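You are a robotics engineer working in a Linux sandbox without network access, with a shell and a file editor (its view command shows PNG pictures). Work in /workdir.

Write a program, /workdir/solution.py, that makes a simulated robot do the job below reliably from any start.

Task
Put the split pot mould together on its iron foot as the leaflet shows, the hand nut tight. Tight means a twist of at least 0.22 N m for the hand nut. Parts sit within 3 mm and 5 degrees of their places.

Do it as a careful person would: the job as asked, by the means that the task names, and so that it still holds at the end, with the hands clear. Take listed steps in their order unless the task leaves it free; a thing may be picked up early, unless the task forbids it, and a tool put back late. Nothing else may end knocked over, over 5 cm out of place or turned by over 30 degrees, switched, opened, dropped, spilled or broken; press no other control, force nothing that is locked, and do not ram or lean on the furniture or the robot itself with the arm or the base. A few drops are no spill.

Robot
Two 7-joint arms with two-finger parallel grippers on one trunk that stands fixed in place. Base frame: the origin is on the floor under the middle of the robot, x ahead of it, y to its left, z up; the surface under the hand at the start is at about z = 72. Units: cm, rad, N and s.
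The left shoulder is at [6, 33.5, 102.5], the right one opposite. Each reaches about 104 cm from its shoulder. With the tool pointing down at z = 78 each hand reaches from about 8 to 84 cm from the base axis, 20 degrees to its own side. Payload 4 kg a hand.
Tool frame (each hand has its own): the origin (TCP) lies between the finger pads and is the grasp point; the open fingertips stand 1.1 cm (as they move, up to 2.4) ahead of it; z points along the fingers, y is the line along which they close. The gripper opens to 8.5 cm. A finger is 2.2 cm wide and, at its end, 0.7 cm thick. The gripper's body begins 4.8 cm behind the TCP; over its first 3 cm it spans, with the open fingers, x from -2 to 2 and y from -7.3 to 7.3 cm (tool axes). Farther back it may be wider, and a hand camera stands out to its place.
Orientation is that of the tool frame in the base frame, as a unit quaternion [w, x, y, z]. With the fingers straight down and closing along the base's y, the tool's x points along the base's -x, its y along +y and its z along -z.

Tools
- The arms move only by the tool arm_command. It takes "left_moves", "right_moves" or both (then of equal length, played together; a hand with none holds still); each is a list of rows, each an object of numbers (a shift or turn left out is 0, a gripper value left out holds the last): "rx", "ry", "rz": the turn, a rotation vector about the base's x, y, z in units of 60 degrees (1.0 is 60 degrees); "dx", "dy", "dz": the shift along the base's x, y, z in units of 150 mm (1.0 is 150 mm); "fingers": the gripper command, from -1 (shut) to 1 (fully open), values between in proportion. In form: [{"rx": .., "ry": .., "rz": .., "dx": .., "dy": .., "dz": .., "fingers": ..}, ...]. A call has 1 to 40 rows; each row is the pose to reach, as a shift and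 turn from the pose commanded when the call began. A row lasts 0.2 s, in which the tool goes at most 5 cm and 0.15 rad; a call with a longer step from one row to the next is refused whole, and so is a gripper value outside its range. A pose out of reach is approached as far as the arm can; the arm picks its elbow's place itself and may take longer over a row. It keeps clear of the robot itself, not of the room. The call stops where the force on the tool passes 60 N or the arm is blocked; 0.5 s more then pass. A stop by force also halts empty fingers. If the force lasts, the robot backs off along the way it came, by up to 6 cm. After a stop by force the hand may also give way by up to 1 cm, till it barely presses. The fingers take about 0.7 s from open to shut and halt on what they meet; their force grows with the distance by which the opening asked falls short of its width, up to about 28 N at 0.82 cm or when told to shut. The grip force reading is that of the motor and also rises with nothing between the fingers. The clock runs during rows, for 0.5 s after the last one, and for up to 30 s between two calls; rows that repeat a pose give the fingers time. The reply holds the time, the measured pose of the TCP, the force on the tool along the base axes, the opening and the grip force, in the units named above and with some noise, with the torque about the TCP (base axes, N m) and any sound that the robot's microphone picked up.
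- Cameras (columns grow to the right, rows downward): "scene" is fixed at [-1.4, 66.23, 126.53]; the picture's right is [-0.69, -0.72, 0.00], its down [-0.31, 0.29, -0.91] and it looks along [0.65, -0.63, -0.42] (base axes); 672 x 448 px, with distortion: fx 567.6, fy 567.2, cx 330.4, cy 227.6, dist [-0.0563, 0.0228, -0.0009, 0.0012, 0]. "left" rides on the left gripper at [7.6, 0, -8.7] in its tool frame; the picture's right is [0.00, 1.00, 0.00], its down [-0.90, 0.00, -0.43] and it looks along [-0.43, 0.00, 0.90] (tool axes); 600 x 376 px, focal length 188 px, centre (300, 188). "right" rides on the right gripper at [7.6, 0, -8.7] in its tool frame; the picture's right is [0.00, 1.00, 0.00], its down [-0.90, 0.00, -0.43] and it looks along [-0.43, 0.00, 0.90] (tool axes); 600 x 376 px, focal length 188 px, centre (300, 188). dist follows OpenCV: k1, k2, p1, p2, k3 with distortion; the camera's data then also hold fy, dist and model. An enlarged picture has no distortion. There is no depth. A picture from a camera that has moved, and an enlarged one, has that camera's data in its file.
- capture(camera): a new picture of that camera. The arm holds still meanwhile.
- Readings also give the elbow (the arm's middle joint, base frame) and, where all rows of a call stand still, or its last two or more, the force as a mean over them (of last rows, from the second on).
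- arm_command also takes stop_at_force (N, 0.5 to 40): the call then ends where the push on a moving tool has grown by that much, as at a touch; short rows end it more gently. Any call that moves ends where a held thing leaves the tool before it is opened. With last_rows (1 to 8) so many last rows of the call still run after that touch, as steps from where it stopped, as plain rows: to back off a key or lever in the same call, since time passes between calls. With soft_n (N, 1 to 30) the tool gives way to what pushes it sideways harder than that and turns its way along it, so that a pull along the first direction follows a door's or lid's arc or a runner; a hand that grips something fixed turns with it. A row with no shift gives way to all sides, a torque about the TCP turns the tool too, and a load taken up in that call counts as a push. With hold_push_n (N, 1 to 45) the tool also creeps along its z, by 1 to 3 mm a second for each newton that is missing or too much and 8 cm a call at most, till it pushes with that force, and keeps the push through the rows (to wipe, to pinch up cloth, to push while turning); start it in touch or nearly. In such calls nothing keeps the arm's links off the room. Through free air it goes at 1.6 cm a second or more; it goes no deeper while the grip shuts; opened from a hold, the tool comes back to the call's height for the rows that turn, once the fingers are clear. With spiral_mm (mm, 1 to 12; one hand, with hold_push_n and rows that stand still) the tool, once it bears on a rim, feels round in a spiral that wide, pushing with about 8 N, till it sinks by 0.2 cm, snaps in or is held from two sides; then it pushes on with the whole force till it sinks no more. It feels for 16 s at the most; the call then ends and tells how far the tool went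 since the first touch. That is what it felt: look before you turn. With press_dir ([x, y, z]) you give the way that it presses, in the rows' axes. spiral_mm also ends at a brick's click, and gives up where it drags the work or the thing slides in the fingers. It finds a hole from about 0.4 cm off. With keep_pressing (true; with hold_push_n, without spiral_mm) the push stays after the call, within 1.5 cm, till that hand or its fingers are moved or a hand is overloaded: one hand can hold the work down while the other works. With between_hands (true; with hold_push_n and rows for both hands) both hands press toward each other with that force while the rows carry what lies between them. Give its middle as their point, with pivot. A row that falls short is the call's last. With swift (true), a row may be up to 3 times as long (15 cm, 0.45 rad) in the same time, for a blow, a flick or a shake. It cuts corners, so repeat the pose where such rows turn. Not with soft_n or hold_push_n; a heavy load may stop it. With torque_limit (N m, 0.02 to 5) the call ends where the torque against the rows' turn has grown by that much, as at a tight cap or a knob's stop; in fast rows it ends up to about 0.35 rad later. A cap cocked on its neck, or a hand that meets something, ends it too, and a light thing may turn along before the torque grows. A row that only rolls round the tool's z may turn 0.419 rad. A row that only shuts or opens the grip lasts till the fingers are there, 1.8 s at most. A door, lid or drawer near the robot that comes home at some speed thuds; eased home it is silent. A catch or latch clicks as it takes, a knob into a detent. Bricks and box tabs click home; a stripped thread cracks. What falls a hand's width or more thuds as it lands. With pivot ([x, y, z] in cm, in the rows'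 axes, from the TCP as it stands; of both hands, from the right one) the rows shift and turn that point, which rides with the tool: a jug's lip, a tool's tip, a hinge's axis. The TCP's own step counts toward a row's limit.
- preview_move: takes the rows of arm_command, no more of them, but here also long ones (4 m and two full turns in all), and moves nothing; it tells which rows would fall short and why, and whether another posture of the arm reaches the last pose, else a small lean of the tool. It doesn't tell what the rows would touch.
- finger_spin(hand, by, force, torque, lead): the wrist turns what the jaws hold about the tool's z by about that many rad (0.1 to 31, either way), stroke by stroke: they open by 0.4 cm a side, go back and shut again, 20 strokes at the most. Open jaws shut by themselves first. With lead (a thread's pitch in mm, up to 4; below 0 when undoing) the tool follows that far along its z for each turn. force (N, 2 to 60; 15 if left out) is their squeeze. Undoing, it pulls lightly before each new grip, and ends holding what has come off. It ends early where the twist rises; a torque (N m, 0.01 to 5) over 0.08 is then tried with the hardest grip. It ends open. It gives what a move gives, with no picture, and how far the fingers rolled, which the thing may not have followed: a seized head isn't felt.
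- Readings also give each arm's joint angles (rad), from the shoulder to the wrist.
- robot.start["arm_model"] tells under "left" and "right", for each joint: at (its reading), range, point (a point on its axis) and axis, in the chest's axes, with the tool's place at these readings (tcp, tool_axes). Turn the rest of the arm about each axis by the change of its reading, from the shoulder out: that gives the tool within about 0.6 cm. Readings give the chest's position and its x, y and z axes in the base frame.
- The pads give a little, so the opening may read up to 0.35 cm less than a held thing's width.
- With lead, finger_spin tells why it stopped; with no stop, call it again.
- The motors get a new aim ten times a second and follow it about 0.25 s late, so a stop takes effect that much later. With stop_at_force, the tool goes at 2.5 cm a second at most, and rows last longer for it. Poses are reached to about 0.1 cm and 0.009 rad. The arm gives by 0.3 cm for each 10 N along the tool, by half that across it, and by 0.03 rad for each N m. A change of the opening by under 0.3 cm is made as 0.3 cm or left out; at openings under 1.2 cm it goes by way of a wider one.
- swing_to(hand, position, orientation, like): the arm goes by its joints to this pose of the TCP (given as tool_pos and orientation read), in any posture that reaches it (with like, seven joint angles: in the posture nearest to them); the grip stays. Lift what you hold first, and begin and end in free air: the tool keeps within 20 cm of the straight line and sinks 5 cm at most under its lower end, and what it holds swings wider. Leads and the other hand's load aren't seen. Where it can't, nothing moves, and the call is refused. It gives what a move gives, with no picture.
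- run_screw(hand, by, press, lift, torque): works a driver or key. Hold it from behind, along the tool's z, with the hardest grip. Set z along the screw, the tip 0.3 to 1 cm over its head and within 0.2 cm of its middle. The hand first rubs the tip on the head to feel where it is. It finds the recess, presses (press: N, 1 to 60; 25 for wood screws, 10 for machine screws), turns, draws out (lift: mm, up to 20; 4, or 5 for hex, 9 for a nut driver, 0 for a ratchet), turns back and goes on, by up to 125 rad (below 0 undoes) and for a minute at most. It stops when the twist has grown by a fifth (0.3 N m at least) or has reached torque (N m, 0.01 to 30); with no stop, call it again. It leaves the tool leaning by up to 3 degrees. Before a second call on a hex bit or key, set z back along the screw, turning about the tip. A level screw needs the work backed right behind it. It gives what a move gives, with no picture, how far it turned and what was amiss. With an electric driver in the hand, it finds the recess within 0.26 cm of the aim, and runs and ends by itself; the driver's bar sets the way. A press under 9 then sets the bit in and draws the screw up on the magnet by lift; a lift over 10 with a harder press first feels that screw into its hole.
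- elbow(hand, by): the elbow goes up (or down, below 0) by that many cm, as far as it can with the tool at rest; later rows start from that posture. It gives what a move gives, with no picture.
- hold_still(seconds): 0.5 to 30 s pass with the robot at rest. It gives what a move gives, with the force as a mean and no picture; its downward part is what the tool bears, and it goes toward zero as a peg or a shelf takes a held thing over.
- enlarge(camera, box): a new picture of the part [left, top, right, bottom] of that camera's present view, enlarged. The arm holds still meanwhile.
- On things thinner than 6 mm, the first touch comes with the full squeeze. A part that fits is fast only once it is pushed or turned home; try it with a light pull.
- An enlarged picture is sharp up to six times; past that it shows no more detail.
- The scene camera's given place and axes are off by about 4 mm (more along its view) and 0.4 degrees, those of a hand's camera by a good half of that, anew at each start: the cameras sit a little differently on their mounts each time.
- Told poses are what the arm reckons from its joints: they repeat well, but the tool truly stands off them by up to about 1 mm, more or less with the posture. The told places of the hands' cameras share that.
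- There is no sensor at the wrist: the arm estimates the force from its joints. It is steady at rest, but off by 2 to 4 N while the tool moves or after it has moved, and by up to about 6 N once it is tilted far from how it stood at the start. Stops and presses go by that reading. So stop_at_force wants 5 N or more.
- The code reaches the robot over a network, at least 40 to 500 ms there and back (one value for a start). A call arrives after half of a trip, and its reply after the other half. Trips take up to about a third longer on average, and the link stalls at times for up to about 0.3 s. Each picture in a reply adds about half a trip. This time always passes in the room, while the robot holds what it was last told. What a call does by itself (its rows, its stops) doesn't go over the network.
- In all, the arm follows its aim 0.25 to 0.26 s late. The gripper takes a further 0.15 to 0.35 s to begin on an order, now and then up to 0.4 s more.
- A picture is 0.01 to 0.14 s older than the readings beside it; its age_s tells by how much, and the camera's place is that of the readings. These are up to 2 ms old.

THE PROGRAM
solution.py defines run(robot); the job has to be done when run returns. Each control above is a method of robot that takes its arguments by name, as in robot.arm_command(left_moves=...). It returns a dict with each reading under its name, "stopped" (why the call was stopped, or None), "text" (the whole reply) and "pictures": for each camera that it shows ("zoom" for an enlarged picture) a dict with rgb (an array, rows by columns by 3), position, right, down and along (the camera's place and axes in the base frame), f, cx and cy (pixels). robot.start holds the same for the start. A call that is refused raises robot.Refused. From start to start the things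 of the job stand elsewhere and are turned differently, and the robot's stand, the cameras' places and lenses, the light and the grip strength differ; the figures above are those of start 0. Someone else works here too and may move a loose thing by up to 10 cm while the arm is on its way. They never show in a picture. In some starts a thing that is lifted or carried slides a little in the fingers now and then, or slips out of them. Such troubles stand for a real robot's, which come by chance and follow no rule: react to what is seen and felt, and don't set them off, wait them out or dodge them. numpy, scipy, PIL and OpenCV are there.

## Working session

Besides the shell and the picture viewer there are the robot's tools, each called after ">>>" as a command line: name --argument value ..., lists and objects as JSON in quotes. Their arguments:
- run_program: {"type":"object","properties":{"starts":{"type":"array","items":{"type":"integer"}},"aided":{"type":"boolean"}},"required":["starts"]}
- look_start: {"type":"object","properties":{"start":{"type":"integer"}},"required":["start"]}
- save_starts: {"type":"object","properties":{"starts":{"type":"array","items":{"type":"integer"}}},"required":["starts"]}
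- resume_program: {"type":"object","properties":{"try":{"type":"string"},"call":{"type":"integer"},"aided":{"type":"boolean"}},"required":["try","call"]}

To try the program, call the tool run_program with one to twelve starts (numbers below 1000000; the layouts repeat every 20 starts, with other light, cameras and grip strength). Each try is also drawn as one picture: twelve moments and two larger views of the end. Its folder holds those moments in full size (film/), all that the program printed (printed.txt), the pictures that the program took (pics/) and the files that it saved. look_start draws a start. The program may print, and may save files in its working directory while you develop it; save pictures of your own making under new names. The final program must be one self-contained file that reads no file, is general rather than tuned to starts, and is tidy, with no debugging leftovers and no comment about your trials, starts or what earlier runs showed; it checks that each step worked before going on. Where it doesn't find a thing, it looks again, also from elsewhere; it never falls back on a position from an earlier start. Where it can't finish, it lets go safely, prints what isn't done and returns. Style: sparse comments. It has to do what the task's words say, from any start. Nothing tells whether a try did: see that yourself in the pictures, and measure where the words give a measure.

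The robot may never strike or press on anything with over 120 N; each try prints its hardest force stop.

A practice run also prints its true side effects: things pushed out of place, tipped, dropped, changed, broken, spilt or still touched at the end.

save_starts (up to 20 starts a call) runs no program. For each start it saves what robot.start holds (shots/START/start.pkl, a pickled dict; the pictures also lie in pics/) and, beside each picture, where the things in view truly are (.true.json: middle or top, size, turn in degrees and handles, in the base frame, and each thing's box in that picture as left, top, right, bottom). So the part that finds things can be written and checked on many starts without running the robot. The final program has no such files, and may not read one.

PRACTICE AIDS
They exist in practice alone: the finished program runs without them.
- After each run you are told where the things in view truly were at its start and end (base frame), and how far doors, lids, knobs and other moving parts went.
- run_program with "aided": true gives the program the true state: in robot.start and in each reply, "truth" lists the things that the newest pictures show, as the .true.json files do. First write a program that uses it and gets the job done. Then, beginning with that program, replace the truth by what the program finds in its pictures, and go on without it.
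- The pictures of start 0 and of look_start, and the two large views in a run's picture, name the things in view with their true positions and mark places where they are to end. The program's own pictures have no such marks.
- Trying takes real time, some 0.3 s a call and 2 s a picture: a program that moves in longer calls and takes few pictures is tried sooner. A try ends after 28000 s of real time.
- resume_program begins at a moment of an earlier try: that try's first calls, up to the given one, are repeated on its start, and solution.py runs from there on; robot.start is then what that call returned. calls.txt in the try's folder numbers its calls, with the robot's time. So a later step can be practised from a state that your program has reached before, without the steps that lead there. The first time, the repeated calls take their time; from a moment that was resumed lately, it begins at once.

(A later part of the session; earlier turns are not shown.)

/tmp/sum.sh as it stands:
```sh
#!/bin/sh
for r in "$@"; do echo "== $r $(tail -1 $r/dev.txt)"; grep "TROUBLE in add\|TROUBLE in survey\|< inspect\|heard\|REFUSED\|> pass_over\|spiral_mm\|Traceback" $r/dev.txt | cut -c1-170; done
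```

>>> run_program --starts '[101,102,103,105,106,107,108,110,111,112]'

```text
start 101: the program ran to its end; ended at 628 s after 200 calls; force stops 0; side effects: none; picture: runs/021_start101/film.png
truly, at the start (base frame, cm): iron mould foot middle [44.3, -4.5, 77.8], turned 163.0 degrees; dovetailed core middle [45.5, -16.8, 75.5], turned -97.0 degrees; wide mould cheek middle [58.7, -2.9, 75.5], turned -143.0 degrees; wide mould cheek middle [47.0, 21.4, 75.6], turned 167.0 degrees; narrow mould cheek middle [61.5, -11.6, 75.5], turned 153.0 degrees; narrow mould cheek middle [52.5, -20.7, 75.5], turned -132.0 degrees; clamp plate middle [55.4, 10.0, 72.8], turned 159.0 degrees; hand nut middle [43.0, 11.4, 72.8], turned 28.0 degrees; trigger of the sprayer middle [66.2, -45.1, 89.1], turned to -0.0 degrees (shut 0.0, open 20.0); spray head of the water sprayer middle [65.8, -47.3, 83.1], turned -100.0 degrees; small bristle brush middle [67.0, -35.0, 73.7], turned 105.0 degrees; water sprayer middle [65.5, -49.0, 79.8], turned -100.0 degrees; blank plywood tag middle [49.6, 29.9, 72.1], turned -101.0 degrees; sanding block middle [72.0, -19.0, 73.5], turned 80.0 degrees; rubber stamp middle [44.0, 44.0, 75.9], turned 90.0 degrees
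truly, at the end (base frame, cm): iron mould foot middle [44.3, -4.5, 77.8], turned 163.0 degrees; dovetailed core middle [44.3, -4.5, 77.1], turned -108.0 degrees; wide mould cheek middle [41.1, -3.5, 77.1], turned 163.0 degrees; wide mould cheek middle [47.6, -5.5, 77.1], turned -17.0 degrees; narrow mould cheek middle [45.4, -1.2, 77.1], turned 73.0 degrees; narrow mould cheek middle [43.3, -7.7, 77.1], turned -107.0 degrees; clamp plate middle [44.3, -4.5, 81.4], turned 131.0 degrees; hand nut middle [44.3, -4.5, 83.1], turned -25.0 degrees; spray head of the water sprayer middle [65.8, -47.3, 83.1], turned -100.0 degrees; trigger of the sprayer middle [66.2, -45.1, 89.1], turned to -0.0 degrees (shut 0.0, open 20.0); rubber stamp middle [44.0, 44.0, 75.9], turned 90.0 degrees; water sprayer middle [65.5, -49.0, 79.8], turned -100.0 degrees; ink pad middle [48.0, 57.0, 72.8], turned -90.0 degrees; blank plywood tag middle [49.6, 29.9, 72.1], turned -101.0 degrees; small bristle brush middle [67.0, -35.0, 73.7], turned 105.0 degrees
truly, parts that move: trigger of the sprayer turns from 0 (shut) to 20 (open) degrees: -0 at the start, -0 to -0 on the way, -0 at the end
The mould is together and the hand nut is tight.

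start 102: the program ran to its end; ended at 527 s after 176 calls; force stops 0; side effects: none; picture: runs/021_start102/film.png
truly, at the start (base frame, cm): iron mould foot middle [47.6, 3.7, 77.8], turned -17.0 degrees; dovetailed core middle [41.3, -11.9, 75.5], turned -20.0 degrees; wide mould cheek middle [50.8, 15.2, 75.5], turned -89.0 degrees; wide mould cheek middle [51.0, 25.6, 75.5], turned 154.0 degrees; narrow mould cheek middle [48.4, -12.2, 75.5], turned -64.0 degrees; narrow mould cheek middle [57.0, -13.2, 75.5], turned 52.0 degrees; clamp plate middle [37.6, 17.4, 72.8], turned 82.0 degrees; hand nut middle [34.5, 37.4, 72.8], turned 41.0 degrees; blank plywood tag middle [43.0, 34.0, 72.1], turned -90.0 degrees; trigger of the sprayer middle [61.2, -40.1, 89.1], turned to -0.0 degrees (shut 0.0, open 20.0); rubber stamp middle [39.0, 49.0, 75.9], turned 90.0 degrees; spray head of the water sprayer middle [60.8, -42.3, 83.1], turned -100.0 degrees; leaflet middle [68.8, 17.4, 85.3], turned -88.0 degrees; sanding block middle [67.0, -14.0, 73.5], turned 80.0 degrees; small bristle brush middle [62.0, -30.0, 73.7], turned 105.0 degrees; water sprayer middle [60.5, -44.0, 79.8], turned -100.0 degrees
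truly, at the end (base frame, cm): iron mould foot middle [47.6, 3.7, 77.8], turned -17.0 degrees; dovetailed core middle [47.6, 3.7, 77.1], turned -17.0 degrees; wide mould cheek middle [50.9, 2.7, 77.1], turned -17.0 degrees; wide mould cheek middle [44.4, 4.8, 77.1], turned 162.0 degrees; narrow mould cheek middle [46.6, 0.5, 77.1], turned -107.0 degrees; narrow mould cheek middle [48.6, 7.0, 77.1], turned 73.0 degrees; clamp plate middle [47.6, 3.8, 81.4], turned 75.0 degrees; hand nut middle [47.6, 3.7, 83.1], turned -30.0 degrees; spray head of the water sprayer middle [60.8, -42.3, 83.1], turned -100.0 degrees; trigger of the sprayer middle [61.2, -40.1, 89.1], turned to -0.0 degrees (shut 0.0, open 20.0); rubber stamp middle [39.0, 49.0, 75.9], turned 90.0 degrees; water sprayer middle [60.5, -44.0, 79.8], turned -100.0 degrees; blank plywood tag middle [43.0, 34.0, 72.1], turned -90.0 degrees; ink pad middle [43.0, 62.0, 72.8], turned -90.0 degrees; small bristle brush middle [62.0, -30.0, 73.7], turned 105.0 degrees
truly, parts that move: trigger of the sprayer turns from 0 (shut) to 20 (open) degrees: -0 at the start, -0 to -0 on the way, -0 at the end
The mould is together and the hand nut is tight.

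start 103: the program ran to its end; ended at 741 s after 229 calls; force stops 0; side effects: none; picture: runs/021_start103/film.png
truly, at the start (base frame, cm): iron mould foot middle [54.8, -3.2, 77.8], turned 162.0 degrees; dovetailed core middle [69.7, -19.7, 75.5], turned 161.0 degrees; wide mould cheek middle [68.6, 10.4, 75.5], turned -52.0 degrees; wide mould cheek middle [58.7, 15.5, 75.5], turned -4.0 degrees; narrow mould cheek middle [54.9, -20.2, 75.5], turned -165.0 degrees; narrow mould cheek middle [69.4, -7.9, 75.5], turned 67.0 degrees; clamp plate middle [51.1, 11.9, 72.8], turned -92.0 degrees; hand nut middle [69.7, 23.7, 72.8], turned -169.0 degrees; blank plywood tag middle [58.0, 29.0, 72.1], turned -90.0 degrees; rubber stamp middle [54.0, 44.0, 75.9], turned 90.0 degrees
truly, at the end (base frame, cm): iron mould foot middle [54.8, -3.2, 77.8], turned 162.0 degrees; dovetailed core middle [54.8, -3.2, 77.1], turned 161.0 degrees; wide mould cheek middle [51.4, -2.1, 77.1], turned 162.0 degrees; wide mould cheek middle [58.0, -4.3, 77.1], turned -20.0 degrees; narrow mould cheek middle [53.6, -6.4, 77.1], turned -109.0 degrees; narrow mould cheek middle [55.9, 0.0, 77.1], turned 70.0 degrees; clamp plate middle [54.8, -3.2, 81.4], turned -89.0 degrees; hand nut middle [54.8, -3.2, 83.1], turned 116.0 degrees; rubber stamp middle [54.0, 44.0, 75.9], turned 90.0 degrees; spray head of the water sprayer middle [75.8, -47.3, 83.1], turned -100.0 degrees; trigger of the sprayer middle [76.2, -45.1, 89.1], turned to -0.0 degrees (shut 0.0, open 20.0); ink pad middle [58.0, 57.0, 72.8], turned -90.0 degrees; blank plywood tag middle [58.0, 29.0, 72.1], turned -90.0 degrees; water sprayer middle [75.5, -49.0, 79.8], turned -100.0 degrees
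truly, parts that move: trigger of the sprayer turns from 0 (shut) to 20 (open) degrees: -0 at the start, -0 to -0 on the way, -0 at the end
The mould is together and the hand nut is tight.

start 105: the program ran to its end; ended at 2239 s after 500 calls; force stops 0; side effects: none; picture: runs/021_start105/film.png
truly, at the start (base frame, cm): iron mould foot middle [46.0, 4.7, 77.8], turned -90.0 degrees; dovetailed core middle [33.4, -6.0, 75.5], turned 46.0 degrees; wide mould cheek middle [56.3, 14.9, 75.5], turned -3.0 degrees; wide mould cheek middle [45.8, 25.7, 75.5], turned 19.0 degrees; narrow mould cheek middle [42.3, -10.5, 75.5], turned 46.0 degrees; narrow mould cheek middle [57.8, -11.0, 75.5], turned -52.0 degrees; clamp plate middle [36.1, 22.7, 72.8], turned 104.0 degrees; hand nut middle [51.2, 37.0, 72.8], turned 178.0 degrees; blank plywood tag middle [43.0, 39.0, 72.1], turned -90.0 degrees; trigger of the sprayer middle [61.2, -35.1, 89.1], turned to -0.0 degrees (shut 0.0, open 20.0); spray head of the water sprayer middle [60.8, -37.3, 83.1], turned -100.0 degrees; leaflet middle [73.2, 19.8, 85.3], turned -88.0 degrees; rubber stamp middle [39.0, 54.0, 75.9], turned 90.0 degrees; small bristle brush middle [62.0, -25.0, 73.7], turned 105.0 degrees; sanding block middle [67.0, -9.0, 73.5], turned 80.0 degrees
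truly, at the end (base frame, cm): iron mould foot middle [46.0, 4.7, 77.8], turned -90.0 degrees; dovetailed core middle [0.3, 23.9, 7.1], turned 67.0 degrees; wide mould cheek middle [56.3, 14.9, 75.5], turned -3.0 degrees; wide mould cheek middle [45.8, 25.7, 75.5], turned 19.0 degrees; narrow mould cheek middle [42.3, -10.5, 75.5], turned 46.0 degrees; narrow mould cheek middle [57.8, -11.0, 75.5], turned -52.0 degrees; clamp plate middle [36.1, 22.7, 72.8], turned 104.0 degrees; hand nut middle [51.2, 37.0, 72.8], turned 178.0 degrees; spray head of the water sprayer middle [60.8, -37.3, 83.1], turned -100.0 degrees; trigger of the sprayer middle [61.2, -35.1, 89.1], turned to -0.0 degrees (shut 0.0, open 20.0); rubber stamp middle [39.0, 54.0, 75.9], turned 90.0 degrees; water sprayer middle [60.5, -39.0, 79.8], turned -100.0 degrees; blank plywood tag middle [43.0, 39.0, 72.1], turned -90.0 degrees; ink pad middle [43.0, 67.0, 72.8], turned -90.0 degrees; small bristle brush middle [62.0, -25.0, 73.7], turned 105.0 degrees
truly, parts that move: trigger of the sprayer turns from 0 (shut) to 20 (open) degrees: -0 at the start, -0 to -0 on the way, -0 at the end
Not fitted: core, narrow cheek, narrow cheek, wide cheek, wide cheek, clamp plate, hand nut (no core can be seen).

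start 106: the program ran to its end; ended at 651 s after 204 calls; force stops 0; side effects: none; picture: runs/021_start106/film.png
truly, at the start (base frame, cm): iron mould foot middle [62.6, 6.0, 77.8], turned -136.0 degrees; dovetailed core middle [57.9, -16.5, 75.5], turned 80.0 degrees; wide mould cheek middle [65.8, 19.0, 75.5], turned -86.0 degrees; wide mould cheek middle [67.6, 38.6, 75.5], turned -56.0 degrees; narrow mould cheek middle [49.1, -6.9, 75.5], turned 83.0 degrees; narrow mould cheek middle [70.7, -12.4, 75.5], turned -64.0 degrees; clamp plate middle [49.5, 19.9, 72.8], turned 0.0 degrees; hand nut middle [60.4, 29.8, 72.8], turned 74.0 degrees; trigger of the sprayer middle [76.2, -35.1, 89.1], turned to -0.0 degrees (shut 0.0, open 20.0); spray head of the water sprayer middle [75.8, -37.3, 83.1], turned -100.0 degrees; blank plywood tag middle [58.0, 39.0, 72.1], turned -90.0 degrees; small bristle brush middle [77.0, -25.0, 73.7], turned 105.0 degrees; rubber stamp middle [54.0, 54.0, 75.9], turned 90.0 degrees; sanding block middle [82.0, -9.0, 73.5], turned 80.0 degrees; water sprayer middle [75.5, -39.0, 79.8], turned -100.0 degrees
truly, at the end (base frame, cm): iron mould foot middle [62.6, 6.0, 77.8], turned -137.0 degrees; dovetailed core middle [62.7, 6.0, 77.1], turned 133.0 degrees; wide mould cheek middle [65.2, 8.4, 77.1], turned 42.0 degrees; wide mould cheek middle [60.1, 3.6, 77.1], turned -137.0 degrees; narrow mould cheek middle [60.3, 8.5, 77.1], turned 133.0 degrees; narrow mould cheek middle [65.0, 3.5, 77.1], turned -48.0 degrees; clamp plate middle [62.7, 6.0, 81.4], turned 4.0 degrees; hand nut middle [62.6, 6.0, 83.1], turned -3.0 degrees; rubber stamp middle [54.0, 54.0, 75.9], turned 90.0 degrees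; spray head of the water sprayer middle [75.8, -37.3, 83.1], turned -100.0 degrees; blank plywood tag middle [58.0, 39.0, 72.1], turned -90.0 degrees; trigger of the sprayer middle [76.2, -35.1, 89.1], turned to -0.0 degrees (shut 0.0, open 20.0); ink pad middle [57.9, 67.0, 72.8], turned -90.0 degrees; water sprayer middle [75.5, -39.0, 79.8], turned -100.0 degrees
truly, parts that move: trigger of the sprayer turns from 0 (shut) to 20 (open) degrees: -0 at the start, -0 to -0 on the way, -0 at the end
The mould is together and the hand nut is tight.

start 107: the program ran to its end; ended at 804 s after 289 calls; force stops 0; side effects: none; picture: runs/021_start107/film.png
truly, at the start (base frame, cm): iron mould foot middle [54.7, -12.0, 77.8], turned 0.0 degrees; dovetailed core middle [40.8, 7.9, 75.5], turned -22.0 degrees; wide mould cheek middle [54.6, 21.1, 75.5], turned -59.0 degrees; wide mould cheek middle [34.6, 34.6, 75.5], turned 13.0 degrees; narrow mould cheek middle [33.3, -11.5, 75.5], turned -70.0 degrees; narrow mould cheek middle [53.5, -0.4, 75.5], turned -104.0 degrees; clamp plate middle [35.1, 21.1, 72.8], turned 151.0 degrees; hand nut middle [40.2, 0.1, 72.8], turned -42.0 degrees; trigger of the sprayer middle [61.2, -35.1, 89.1], turned to -0.0 degrees (shut 0.0, open 20.0); spray head of the water sprayer middle [60.8, -37.3, 83.1], turned -100.0 degrees; small bristle brush middle [62.0, -25.0, 73.7], turned 105.0 degrees; water sprayer middle [60.5, -39.0, 79.8], turned -100.0 degrees; sanding block middle [67.0, -9.0, 73.5], turned 80.0 degrees; blank plywood tag middle [43.0, 39.0, 72.1], turned -90.0 degrees; leaflet middle [74.4, 21.5, 85.3], turned -101.0 degrees
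truly, at the end (base frame, cm): iron mould foot middle [46.2, -11.1, 77.8], turned -3.0 degrees; dovetailed core middle [46.2, -11.1, 77.1], turned -92.0 degrees; wide mould cheek middle [42.9, -11.1, 77.1], turned 178.0 degrees; wide mould cheek middle [49.7, -11.3, 77.1], turned -2.0 degrees; narrow mould cheek middle [46.1, -14.5, 77.1], turned -92.0 degrees; narrow mould cheek middle [46.4, -7.6, 77.1], turned 88.0 degrees; clamp plate middle [46.3, -11.1, 81.4], turned 124.0 degrees; hand nut middle [46.2, -11.1, 83.1], turned -92.0 degrees; spray head of the water sprayer middle [60.8, -37.3, 83.1], turned -100.0 degrees; trigger of the sprayer middle [61.2, -35.1, 89.1], turned to -0.0 degrees (shut 0.0, open 20.0); rubber stamp middle [39.0, 54.0, 75.9], turned 90.0 degrees; water sprayer middle [60.5, -39.0, 79.8], turned -100.0 degrees; blank plywood tag middle [43.0, 39.0, 72.1], turned -90.0 degrees; ink pad middle [42.9, 67.0, 72.8], turned -90.0 degrees; small bristle brush middle [62.0, -25.0, 73.7], turned 105.0 degrees
truly, parts that move: trigger of the sprayer turns from 0 (shut) to 20 (open) degrees: -0 at the start, -0 to -0 on the way, -0 at the end
The mould is together and the hand nut is tight.

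start 108: the program ran to its end; ended at 886 s after 293 calls; force stops 0; side effects: none; picture: runs/021_start108/film.png
truly, at the start (base frame, cm): iron mould foot middle [48.6, -1.6, 77.8], turned -110.0 degrees; dovetailed core middle [47.3, -26.1, 75.5], turned -170.0 degrees; wide mould cheek middle [63.0, -4.4, 75.5], turned 87.0 degrees; wide mould cheek middle [55.6, 17.4, 75.5], turned -75.0 degrees; narrow mould cheek middle [49.3, -14.8, 75.5], turned -55.0 degrees; narrow mould cheek middle [56.2, -18.2, 75.5], turned 7.0 degrees; clamp plate middle [44.5, 13.9, 72.8], turned -14.0 degrees; hand nut middle [66.6, 15.2, 72.8], turned -95.0 degrees; trigger of the sprayer middle [71.2, -45.1, 89.1], turned to -0.0 degrees (shut 0.0, open 20.0); spray head of the water sprayer middle [70.8, -47.3, 83.1], turned -100.0 degrees; small bristle brush middle [72.0, -35.0, 73.7], turned 105.0 degrees; blank plywood tag middle [53.0, 29.0, 72.1], turned -90.0 degrees; sanding block middle [77.0, -19.0, 73.5], turned 80.0 degrees; water sprayer middle [70.5, -49.0, 79.8], turned -100.0 degrees; rubber stamp middle [49.0, 44.0, 75.9], turned 90.0 degrees
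truly, at the end (base frame, cm): iron mould foot middle [48.6, -1.6, 77.8], turned -110.0 degrees; dovetailed core middle [48.6, -1.6, 77.1], turned -108.0 degrees; wide mould cheek middle [49.6, 1.7, 77.1], turned 70.0 degrees; wide mould cheek middle [47.4, -4.9, 77.1], turned -110.0 degrees; narrow mould cheek middle [51.8, -2.7, 77.1], turned -19.0 degrees; narrow mould cheek middle [45.3, -0.5, 77.1], turned 160.0 degrees; clamp plate middle [48.6, -1.6, 81.4], turned -15.0 degrees; hand nut middle [48.6, -1.6, 83.1], turned -149.0 degrees; spray head of the water sprayer middle [70.8, -47.3, 83.1], turned -100.0 degrees; rubber stamp middle [49.0, 44.0, 75.9], turned 90.0 degrees; trigger of the sprayer middle [71.2, -45.1, 89.1], turned to -0.0 degrees (shut 0.0, open 20.0); ink pad middle [53.0, 57.0, 72.8], turned -90.0 degrees; water sprayer middle [70.5, -49.0, 79.8], turned -100.0 degrees; blank plywood tag middle [53.0, 29.0, 72.1], turned -90.0 degrees; small bristle brush middle [72.0, -35.0, 73.7], turned 105.0 degrees
truly, parts that move: trigger of the sprayer turns from 0 (shut) to 20 (open) degrees: -0 at the start, -0 to -0 on the way, -0 at the end
The mould is together and the hand nut is tight.

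start 110: the program ran to its end; ended at 538 s after 178 calls; force stops 0; side effects: none; picture: runs/021_start110/film.png
truly, at the start (base frame, cm): iron mould foot middle [63.5, 7.5, 77.8], turned -93.0 degrees; dovetailed core middle [49.6, 18.4, 75.5], turned 130.0 degrees; wide mould cheek middle [62.0, 25.3, 75.5], turned 1.0 degrees; wide mould cheek middle [67.9, 42.3, 75.5], turned 61.0 degrees; narrow mould cheek middle [73.5, -4.8, 75.5], turned -33.0 degrees; narrow mould cheek middle [49.8, -2.2, 75.5], turned -42.0 degrees; clamp plate middle [50.1, 27.6, 72.8], turned 79.0 degrees; hand nut middle [66.4, 34.3, 72.8], turned 126.0 degrees; blank plywood tag middle [58.0, 44.0, 72.1], turned -90.0 degrees; trigger of the sprayer middle [76.2, -30.1, 89.1], turned to -0.0 degrees (shut 0.0, open 20.0); spray head of the water sprayer middle [75.8, -32.3, 83.1], turned -100.0 degrees; rubber stamp middle [54.0, 59.0, 75.9], turned 90.0 degrees
truly, at the end (base frame, cm): iron mould foot middle [63.5, 7.5, 77.8], turned -93.0 degrees; dovetailed core middle [63.5, 7.6, 77.1], turned 86.0 degrees; wide mould cheek middle [63.3, 4.1, 77.1], turned -93.0 degrees; wide mould cheek middle [63.8, 11.0, 77.1], turned 86.0 degrees; narrow mould cheek middle [60.1, 7.7, 77.1], turned 177.0 degrees; narrow mould cheek middle [67.0, 7.3, 77.1], turned -4.0 degrees; clamp plate middle [63.6, 7.5, 81.4], turned 51.0 degrees; hand nut middle [63.5, 7.5, 83.1], turned 58.0 degrees; rubber stamp middle [54.0, 59.0, 75.9], turned 90.0 degrees; blank plywood tag middle [58.0, 44.0, 72.1], turned -90.0 degrees; spray head of the water sprayer middle [75.8, -32.3, 83.1], turned -100.0 degrees; trigger of the sprayer middle [76.2, -30.1, 89.1],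 turned to -0.0 degrees (shut 0.0, open 20.0); water sprayer middle [75.5, -34.0, 79.8], turned -100.0 degrees; ink pad middle [58.0, 72.0, 72.8], turned -90.0 degrees
truly, parts that move: trigger of the sprayer turns from 0 (shut) to 20 (open) degrees: -0 at the start, -0 to -0 on the way, -0 at the end
The mould is together and the hand nut is tight.

start 111: the program ran to its end; ended at 580 s after 207 calls; force stops 0; side effects: none; picture: runs/021_start111/film.png
truly, at the start (base frame, cm): iron mould foot middle [56.9, -10.3, 77.8], turned 80.0 degrees; dovetailed core middle [51.9, -24.0, 75.5], turned 73.0 degrees; wide mould cheek middle [65.7, 9.0, 75.5], turned -154.0 degrees; wide mould cheek middle [63.4, 21.8, 75.5], turned 37.0 degrees; narrow mould cheek middle [49.8, 2.6, 75.5], turned -115.0 degrees; narrow mould cheek middle [58.6, 3.0, 75.5], turned -82.0 degrees; clamp plate middle [50.6, 11.3, 72.8], turned 100.0 degrees; hand nut middle [43.2, -9.8, 72.8], turned 86.0 degrees; trigger of the sprayer middle [71.2, -45.1, 89.1], turned to -0.0 degrees (shut 0.0, open 20.0); spray head of the water sprayer middle [70.8, -47.3, 83.1], turned -100.0 degrees; blank plywood tag middle [53.0, 29.0, 72.1], turned -90.0 degrees; small bristle brush middle [72.0, -35.0, 73.7], turned 105.0 degrees; sanding block middle [77.0, -19.0, 73.5], turned 80.0 degrees; water sprayer middle [70.5, -49.0, 79.8], turned -100.0 degrees; rubber stamp middle [49.0, 44.0, 75.9], turned 90.0 degrees
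truly, at the end (base frame, cm): iron mould foot middle [56.9, -10.3, 77.8], turned 80.0 degrees; dovetailed core middle [56.9, -10.3, 77.1], turned 78.0 degrees; wide mould cheek middle [53.5, -9.6, 77.1], turned 168.0 degrees; wide mould cheek middle [60.3, -11.0, 77.1], turned -13.0 degrees; narrow mould cheek middle [57.6, -6.9, 77.1], turned 79.0 degrees; narrow mould cheek middle [56.2, -13.7, 77.1], turned -104.0 degrees; clamp plate middle [56.9, -10.3, 81.4], turned 105.0 degrees; hand nut middle [56.9, -10.3, 83.1], turned 62.0 degrees; spray head of the water sprayer middle [70.8, -47.3, 83.1], turned -100.0 degrees; rubber stamp middle [49.0, 44.0, 75.9], turned 90.0 degrees; trigger of the sprayer middle [71.2, -45.1, 89.1], turned to -0.0 degrees (shut 0.0, open 20.0); ink pad middle [53.0, 57.0, 72.8], turned -90.0 degrees; water sprayer middle [70.5, -49.0, 79.8], turned -100.0 degrees; blank plywood tag middle [53.0, 29.0, 72.1], turned -90.0 degrees; small bristle brush middle [72.0, -35.0, 73.7], turned 105.0 degrees
truly, parts that move: trigger of the sprayer turns from 0 (shut) to 20 (open) degrees: -0 at the start, -0 to -0 on the way, -0 at the end
The mould is together and the hand nut is tight.

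start 112: the program ran to its end; ended at 823 s after 291 calls; force stops 0; side effects: none; picture: runs/021_start112/film.png
truly, at the start (base frame, cm): iron mould foot middle [55.3, -8.5, 77.8], turned -100.0 degrees; dovetailed core middle [43.3, -8.6, 75.5], turned -176.0 degrees; wide mould cheek middle [58.9, 8.0, 75.5], turned -84.0 degrees; wide mould cheek middle [44.0, 18.5, 75.5], turned -2.0 degrees; narrow mould cheek middle [63.2, -19.0, 75.5], turned -80.0 degrees; narrow mould cheek middle [63.2, -28.6, 75.5], turned -89.0 degrees; clamp plate middle [46.7, 6.2, 72.8], turned -56.0 degrees; hand nut middle [66.2, -2.3, 72.8], turned -26.0 degrees; trigger of the sprayer middle [71.2, -50.1, 89.1], turned to -0.0 degrees (shut 0.0, open 20.0); spray head of the water sprayer middle [70.8, -52.3, 83.1], turned -100.0 degrees; blank plywood tag middle [53.0, 24.0, 72.1], turned -90.0 degrees; rubber stamp middle [49.0, 39.0, 75.9], turned 90.0 degrees; small bristle brush middle [72.0, -40.0, 73.7], turned 105.0 degrees; sanding block middle [77.0, -24.0, 73.5], turned 80.0 degrees
truly, at the end (base frame, cm): iron mould foot middle [55.3, -8.6, 77.8], turned -100.0 degrees; dovetailed core middle [55.3, -8.6, 77.1], turned 170.0 degrees; wide mould cheek middle [52.0, -7.9, 77.1], turned 170.0 degrees; wide mould cheek middle [58.7, -9.2, 77.1], turned -10.0 degrees; narrow mould cheek middle [55.9, -5.1, 77.1], turned 80.0 degrees; narrow mould cheek middle [54.7, -11.9, 77.1], turned -100.0 degrees; clamp plate middle [55.3, -8.6, 81.4], turned -57.0 degrees; hand nut middle [55.3, -8.6, 83.1], turned -69.0 degrees; spray head of the water sprayer middle [70.8, -52.3, 83.1], turned -100.0 degrees; rubber stamp middle [49.0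, 39.0, 75.9], turned 90.0 degrees; trigger of the sprayer middle [71.2, -50.1, 89.1], turned to -0.0 degrees (shut 0.0, open 20.0); ink pad middle [53.0, 52.0, 72.8], turned -90.0 degrees; water sprayer middle [70.5, -54.0, 79.8], turned -100.0 degrees; blank plywood tag middle [53.0, 24.0, 72.1], turned -90.0 degrees; small bristle brush middle [72.0, -40.0, 73.7], turned 105.0 degrees; kitchen scale tare button middle [46.4, 74.5, 73.9], slid to -0.0 (shut 0.0, open 0.2)
truly, parts that move: trigger of the sprayer turns from 0 (shut) to 20 (open) degrees: -0 at the start, -0 to -0 on the way, -0 at the end; kitchen scale tare button slides from 0 (shut) to 2 (open) mm: -0 at the start, -0 to -0 on the way, -0 at the end
The mould is together and the hand nut is tight.
```

```bash
cd /workdir; for s in 101 102 103 106 107 108 110 111 112; do /tmp/sum.sh runs/021_start$s; done; awk '/add core/{c++} c==1' runs/021_start105/dev.txt | grep -v "fit/calibrate" | cut -c1-200 | tail -32 | head -24
```

```text
== runs/021_start101 [200 628s] cpu 32.533940413
[112 245s] TROUBLE in add the iron foot isn't where it was seen
== runs/021_start102 [176 527s] cpu 29.888220625
== runs/021_start103 [229 741s] cpu 33.649523154
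[126 296s] TROUBLE in add the wide cheek doesn't sit in the fingers as it should
[199 652s] TROUBLE in add the hand nut doesn't run down
[216 691s] < inspect cpu 1.1 suspect nut [54.71 -3.22 82.56] yaw 19.4 lean 0.0 -> nut [54.78 -3.26 82.29] yaw 17.4 lean 0.4 up [-0.   -0.01  1.  ]
== runs/021_start106 [204 650s] cpu 30.46641013
[173 561s] TROUBLE in add the hand nut doesn't run down
[191 602s] < inspect cpu 1.3 suspect nut [62.45  5.87 82.62] yaw 13.5 lean 0.0 -> nut [62.65  6.03 82.31] yaw 16.4 lean 0.5 up [0.01 0.01 1.  ]
== runs/021_start107 [289 804s] cpu 45.182257582
[38 80s] TROUBLE in add the iron foot isn't where it was seen
[115 234s] TROUBLE in add the narrow cheek slipped out of the fingers
[133 283s] < inspect cpu 2.7 suspect narrow [43.81  1.85 73.49] yaw 160.7 lean 90.0 -> narrow [43.84  1.89 73.61] yaw 32.2 lean 90.0 up [-1.    0.02  0.  ]
[142 302s] > pass_over right
[142 302s] TROUBLE in add the other hand can't take the narrow cheek over
[166 355s] > pass_over left
== runs/021_start108 [293 886s] cpu 70.277362859
[52 112s] TROUBLE in add the narrow cheek slipped out of the fingers
[70 165s] < inspect cpu 2.6 suspect narrow [ 46.88 -21.03  73.55] yaw 66.2 lean 90.0 -> narrow [ 46.9  -20.97  73.61] yaw -173.9 lean 89.5 up [1.   0.   0.01]
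[112 259s] > pass_over right
[113 262s]    cmd16 r  [ 53.9  -27.25 100.48] F [0.5 0.8 0.8] M [-0.06  0.02 -0.12] w 0.0 j7 1.466 STOP stopped in row 12 (right hand): the held thing left the tool; the 
[113 262s] TROUBLE in add the narrow cheek slipped out of the fingers
[131 313s] < inspect cpu 2.4 suspect narrow [ 53.05 -25.    73.43] yaw 8.7 lean 90.0 -> narrow [ 52.44 -17.93  73.69] yaw -0.1 lean 89.9 up [-1.    0.02  0.  ]
[140 334s] > pass_over right
[141 338s]    cmd27 r  [ 53.61 -23.95  95.38] F [0.4 1.  0.4] M [-0.06  0.04 -0.06] w 0.0 j7 -0.049 STOP stopped in row 14 (right hand): the held thing left the tool; the
[141 338s] TROUBLE in add the narrow cheek slipped out of the fingers
[159 388s] < inspect cpu 2.2 suspect narrow [ 69.21 -16.59  71.85] yaw 24.1 lean 0.0 -> narrow [ 69.19 -16.53  72.06] yaw 22.9 lean 0.4 up [-0.   -0.01  1.  ]
[249 578s] TROUBLE in add the fingers didn't close on the hand nut
[267 624s] < inspect cpu 1.0 suspect nut [57.91 10.62 71.85] yaw 4.1 lean 0.0 -> nut [57.85 10.6  71.96] yaw 22.4 lean 0.2 up [-0.  0.  1.]
== runs/021_start110 [178 538s] cpu 26.544062433
[42 107s]    cmd2 l {'spiral_mm': 4, 'hold_push_n': 10, 'press_dir': [0, 0, -1]} [63.55  7.55 80.02] F [-0.5 -0.6  0.6] M [ 0.07 -0.19 -0.11] w 4.8 j7 1.136 STOP stopped 
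== runs/021_start111 [207 580s] cpu 34.120063439
[91 194s]    cmd2 l {'spiral_mm': 4, 'hold_push_n': 10, 'press_dir': [0, 0, -1]} [57.62 -6.87 80.23] F [0.2 0.2 1. ] M [-0.09  0.15  0.02] w 3.61 j7 0.981 STOP stopped in
[143 273s] TROUBLE in add the fingers didn't close on the clamp plate
[161 311s] < inspect cpu 0.5 suspect plate [46.96  6.67 71.88] yaw -1.5 lean 0.0 -> plate [47.03  6.55 72.06] yaw -5.2 lean 0.3 up [-0.  0.  1.]
== runs/021_start112 [291 823s] cpu 46.973473672
[90 173s] TROUBLE in add the wide cheek slipped out of the fingers
[122 251s] < inspect cpu 3.2 suspect wide [47.62 20.41 73.5 ] yaw 85.5 lean 90.0 -> wide [47.91 20.25 73.55] yaw 42.1 lean 89.8 up [-0.99  0.14  0.  ]
[150 308s] > pass_over left
[225 444s]    cmd2 r {'spiral_mm': 4, 'hold_push_n': 10, 'press_dir': [0, 0, -1]} [55.24 -8.61 85.57] F [-0.6  0.  -0.9] M [ 0.08 -0.19  0.09] w 3.39 j7 -0.052 STOP stopp
[230 656s] TROUBLE in add the hand nut doesn't get tight
[249 696s] < inspect cpu 1.2 suspect nut [55.26 -8.53 82.56] yaw -1.5 lean 0.0 -> nut [55.34 -8.56 82.31] yaw 22.9 lean 0.1 up [-0. -0.  1.]
[259 739s] TROUBLE in add the hand nut doesn't get tight
[277 776s] < inspect cpu 1.2 suspect nut [55.24 -8.56 82.56] yaw 28.4 lean 0.0 -> nut [55.33 -8.57 82.33] yaw 21.8 lean 0.8 up [-0.01 -0.    1.  ]
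[85 313s]    cmd23 r  [ 59.86 -10.32  98.93] F [-3.3 -2.5 -0.4] M [ 0.27 -0.51 -0.02] w 0.0 j7 1.368 
[86 316s]    cmd11 r  [58.31 -3.21 98.92] F [-0.8 -3.1  0.3] M [ 0.44 -0.06 -0.07] w 0.0 j7 2.131 
[88 320s]    cmd14 r  [ 65.41 -12.92  98.92] F [-2.1 -0.1 -1.4] M [-0.07 -0.36  0.03] w 0.0 j7 1.292 
[90 324s]    cmd12 r  [62.63 -0.88 98.93] F [-0.3 -1.3 -0.2] M [ 0.13 -0.07 -0.1 ] w 0.0 j7 0.428 
[92 329s]    cmd19 r  [ 68.46 -12.36  98.89] F [-4.4 -0.6 -0.9] M [-0.01 -0.61 -0.01] w 0.0 j7 -1.115 
[93 329s] fit/identify/inspect v[34, 35, 36, 37] core [68.26 -6.12 71.98] yaw 78.3 lean 0.8 support 0.60
[93 329s] fit/identify/inspect v[34, 35, 36, 37] core [67.38 -3.33 74.34] yaw -5.7 lean 87.7 support 0.65
[93 329s] fit/identify/inspect v[34, 35, 36, 37] core [ 66.13 -10.39  74.55] yaw -6.9 lean 91.6 support 0.65
[93 329s] fit/identify/inspect v[34, 35, 36, 37] core [ 66.14 -10.42  74.32] yaw 104.2 lean 91.6 support 0.65
[93 329s] fit/identify/inspect v[34, 35, 36, 37] core [ 65.52 -10.4   73.88] yaw 175.0 lean 60.4 support 0.62
[93 329s] fit/identify/inspect v[34, 35, 36, 37] core [65.19 -6.68 74.03] yaw 21.9 lean 58.5 support 0.59
[93 329s] fit/identify/inspect v[34, 35, 36, 37] core [ 66.   -10.44  73.97] yaw -143.0 lean 59.8 support 0.63
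[93 329s] fit/identify/inspect v[34, 35, 36, 37] core [63.75 -5.2  74.34] yaw 161.4 lean 80.9 support 0.53
[93 329s] fit/identify/inspect v[34, 35, 36, 37] core [63.76 -4.8  74.42] yaw 83.7 lean 81.4 support 0.56
[93 329s] fit/identify/inspect v[34, 35, 36, 37] core [67.32 -3.62 74.31] yaw 3.1 lean 79.4 support 0.64
[93 329s] fit/identify/inspect v[34, 35, 36, 37] core [ 65.81 -10.31  74.51] yaw -177.0 lean 82.3 support 0.63
[93 329s] fit/identify/inspect v[34, 35, 36, 37] core [ 65.9  -10.35  74.47] yaw 168.2 lean 83.1 support 0.61
[93 329s] < inspect cpu 14.5 suspect core [66.2  -3.5  74.31] yaw 176.9 lean 90.0 -> None
[93 329s] sighting core [48.02 10.5  75.98] yaw -174.9 lean 90.0 0.00
[93 329s] sighting core [48.02 10.5  75.98] yaw -175.0 lean 90.0 0.00
[93 329s] sighting core [40.63  9.64 75.98] yaw -96.0 lean 90.0 0.00
[93 329s] sighting core [41.72  1.29 75.98] yaw 175.0 lean 90.0 0.00
[93 329s] sighting core [46.78  0.13 75.92] yaw 35.6 lean 90.0 0.00
[93 329s] sighting core [49.11  4.38 73.52] yaw 48.8 lean 0.0 0.00
```

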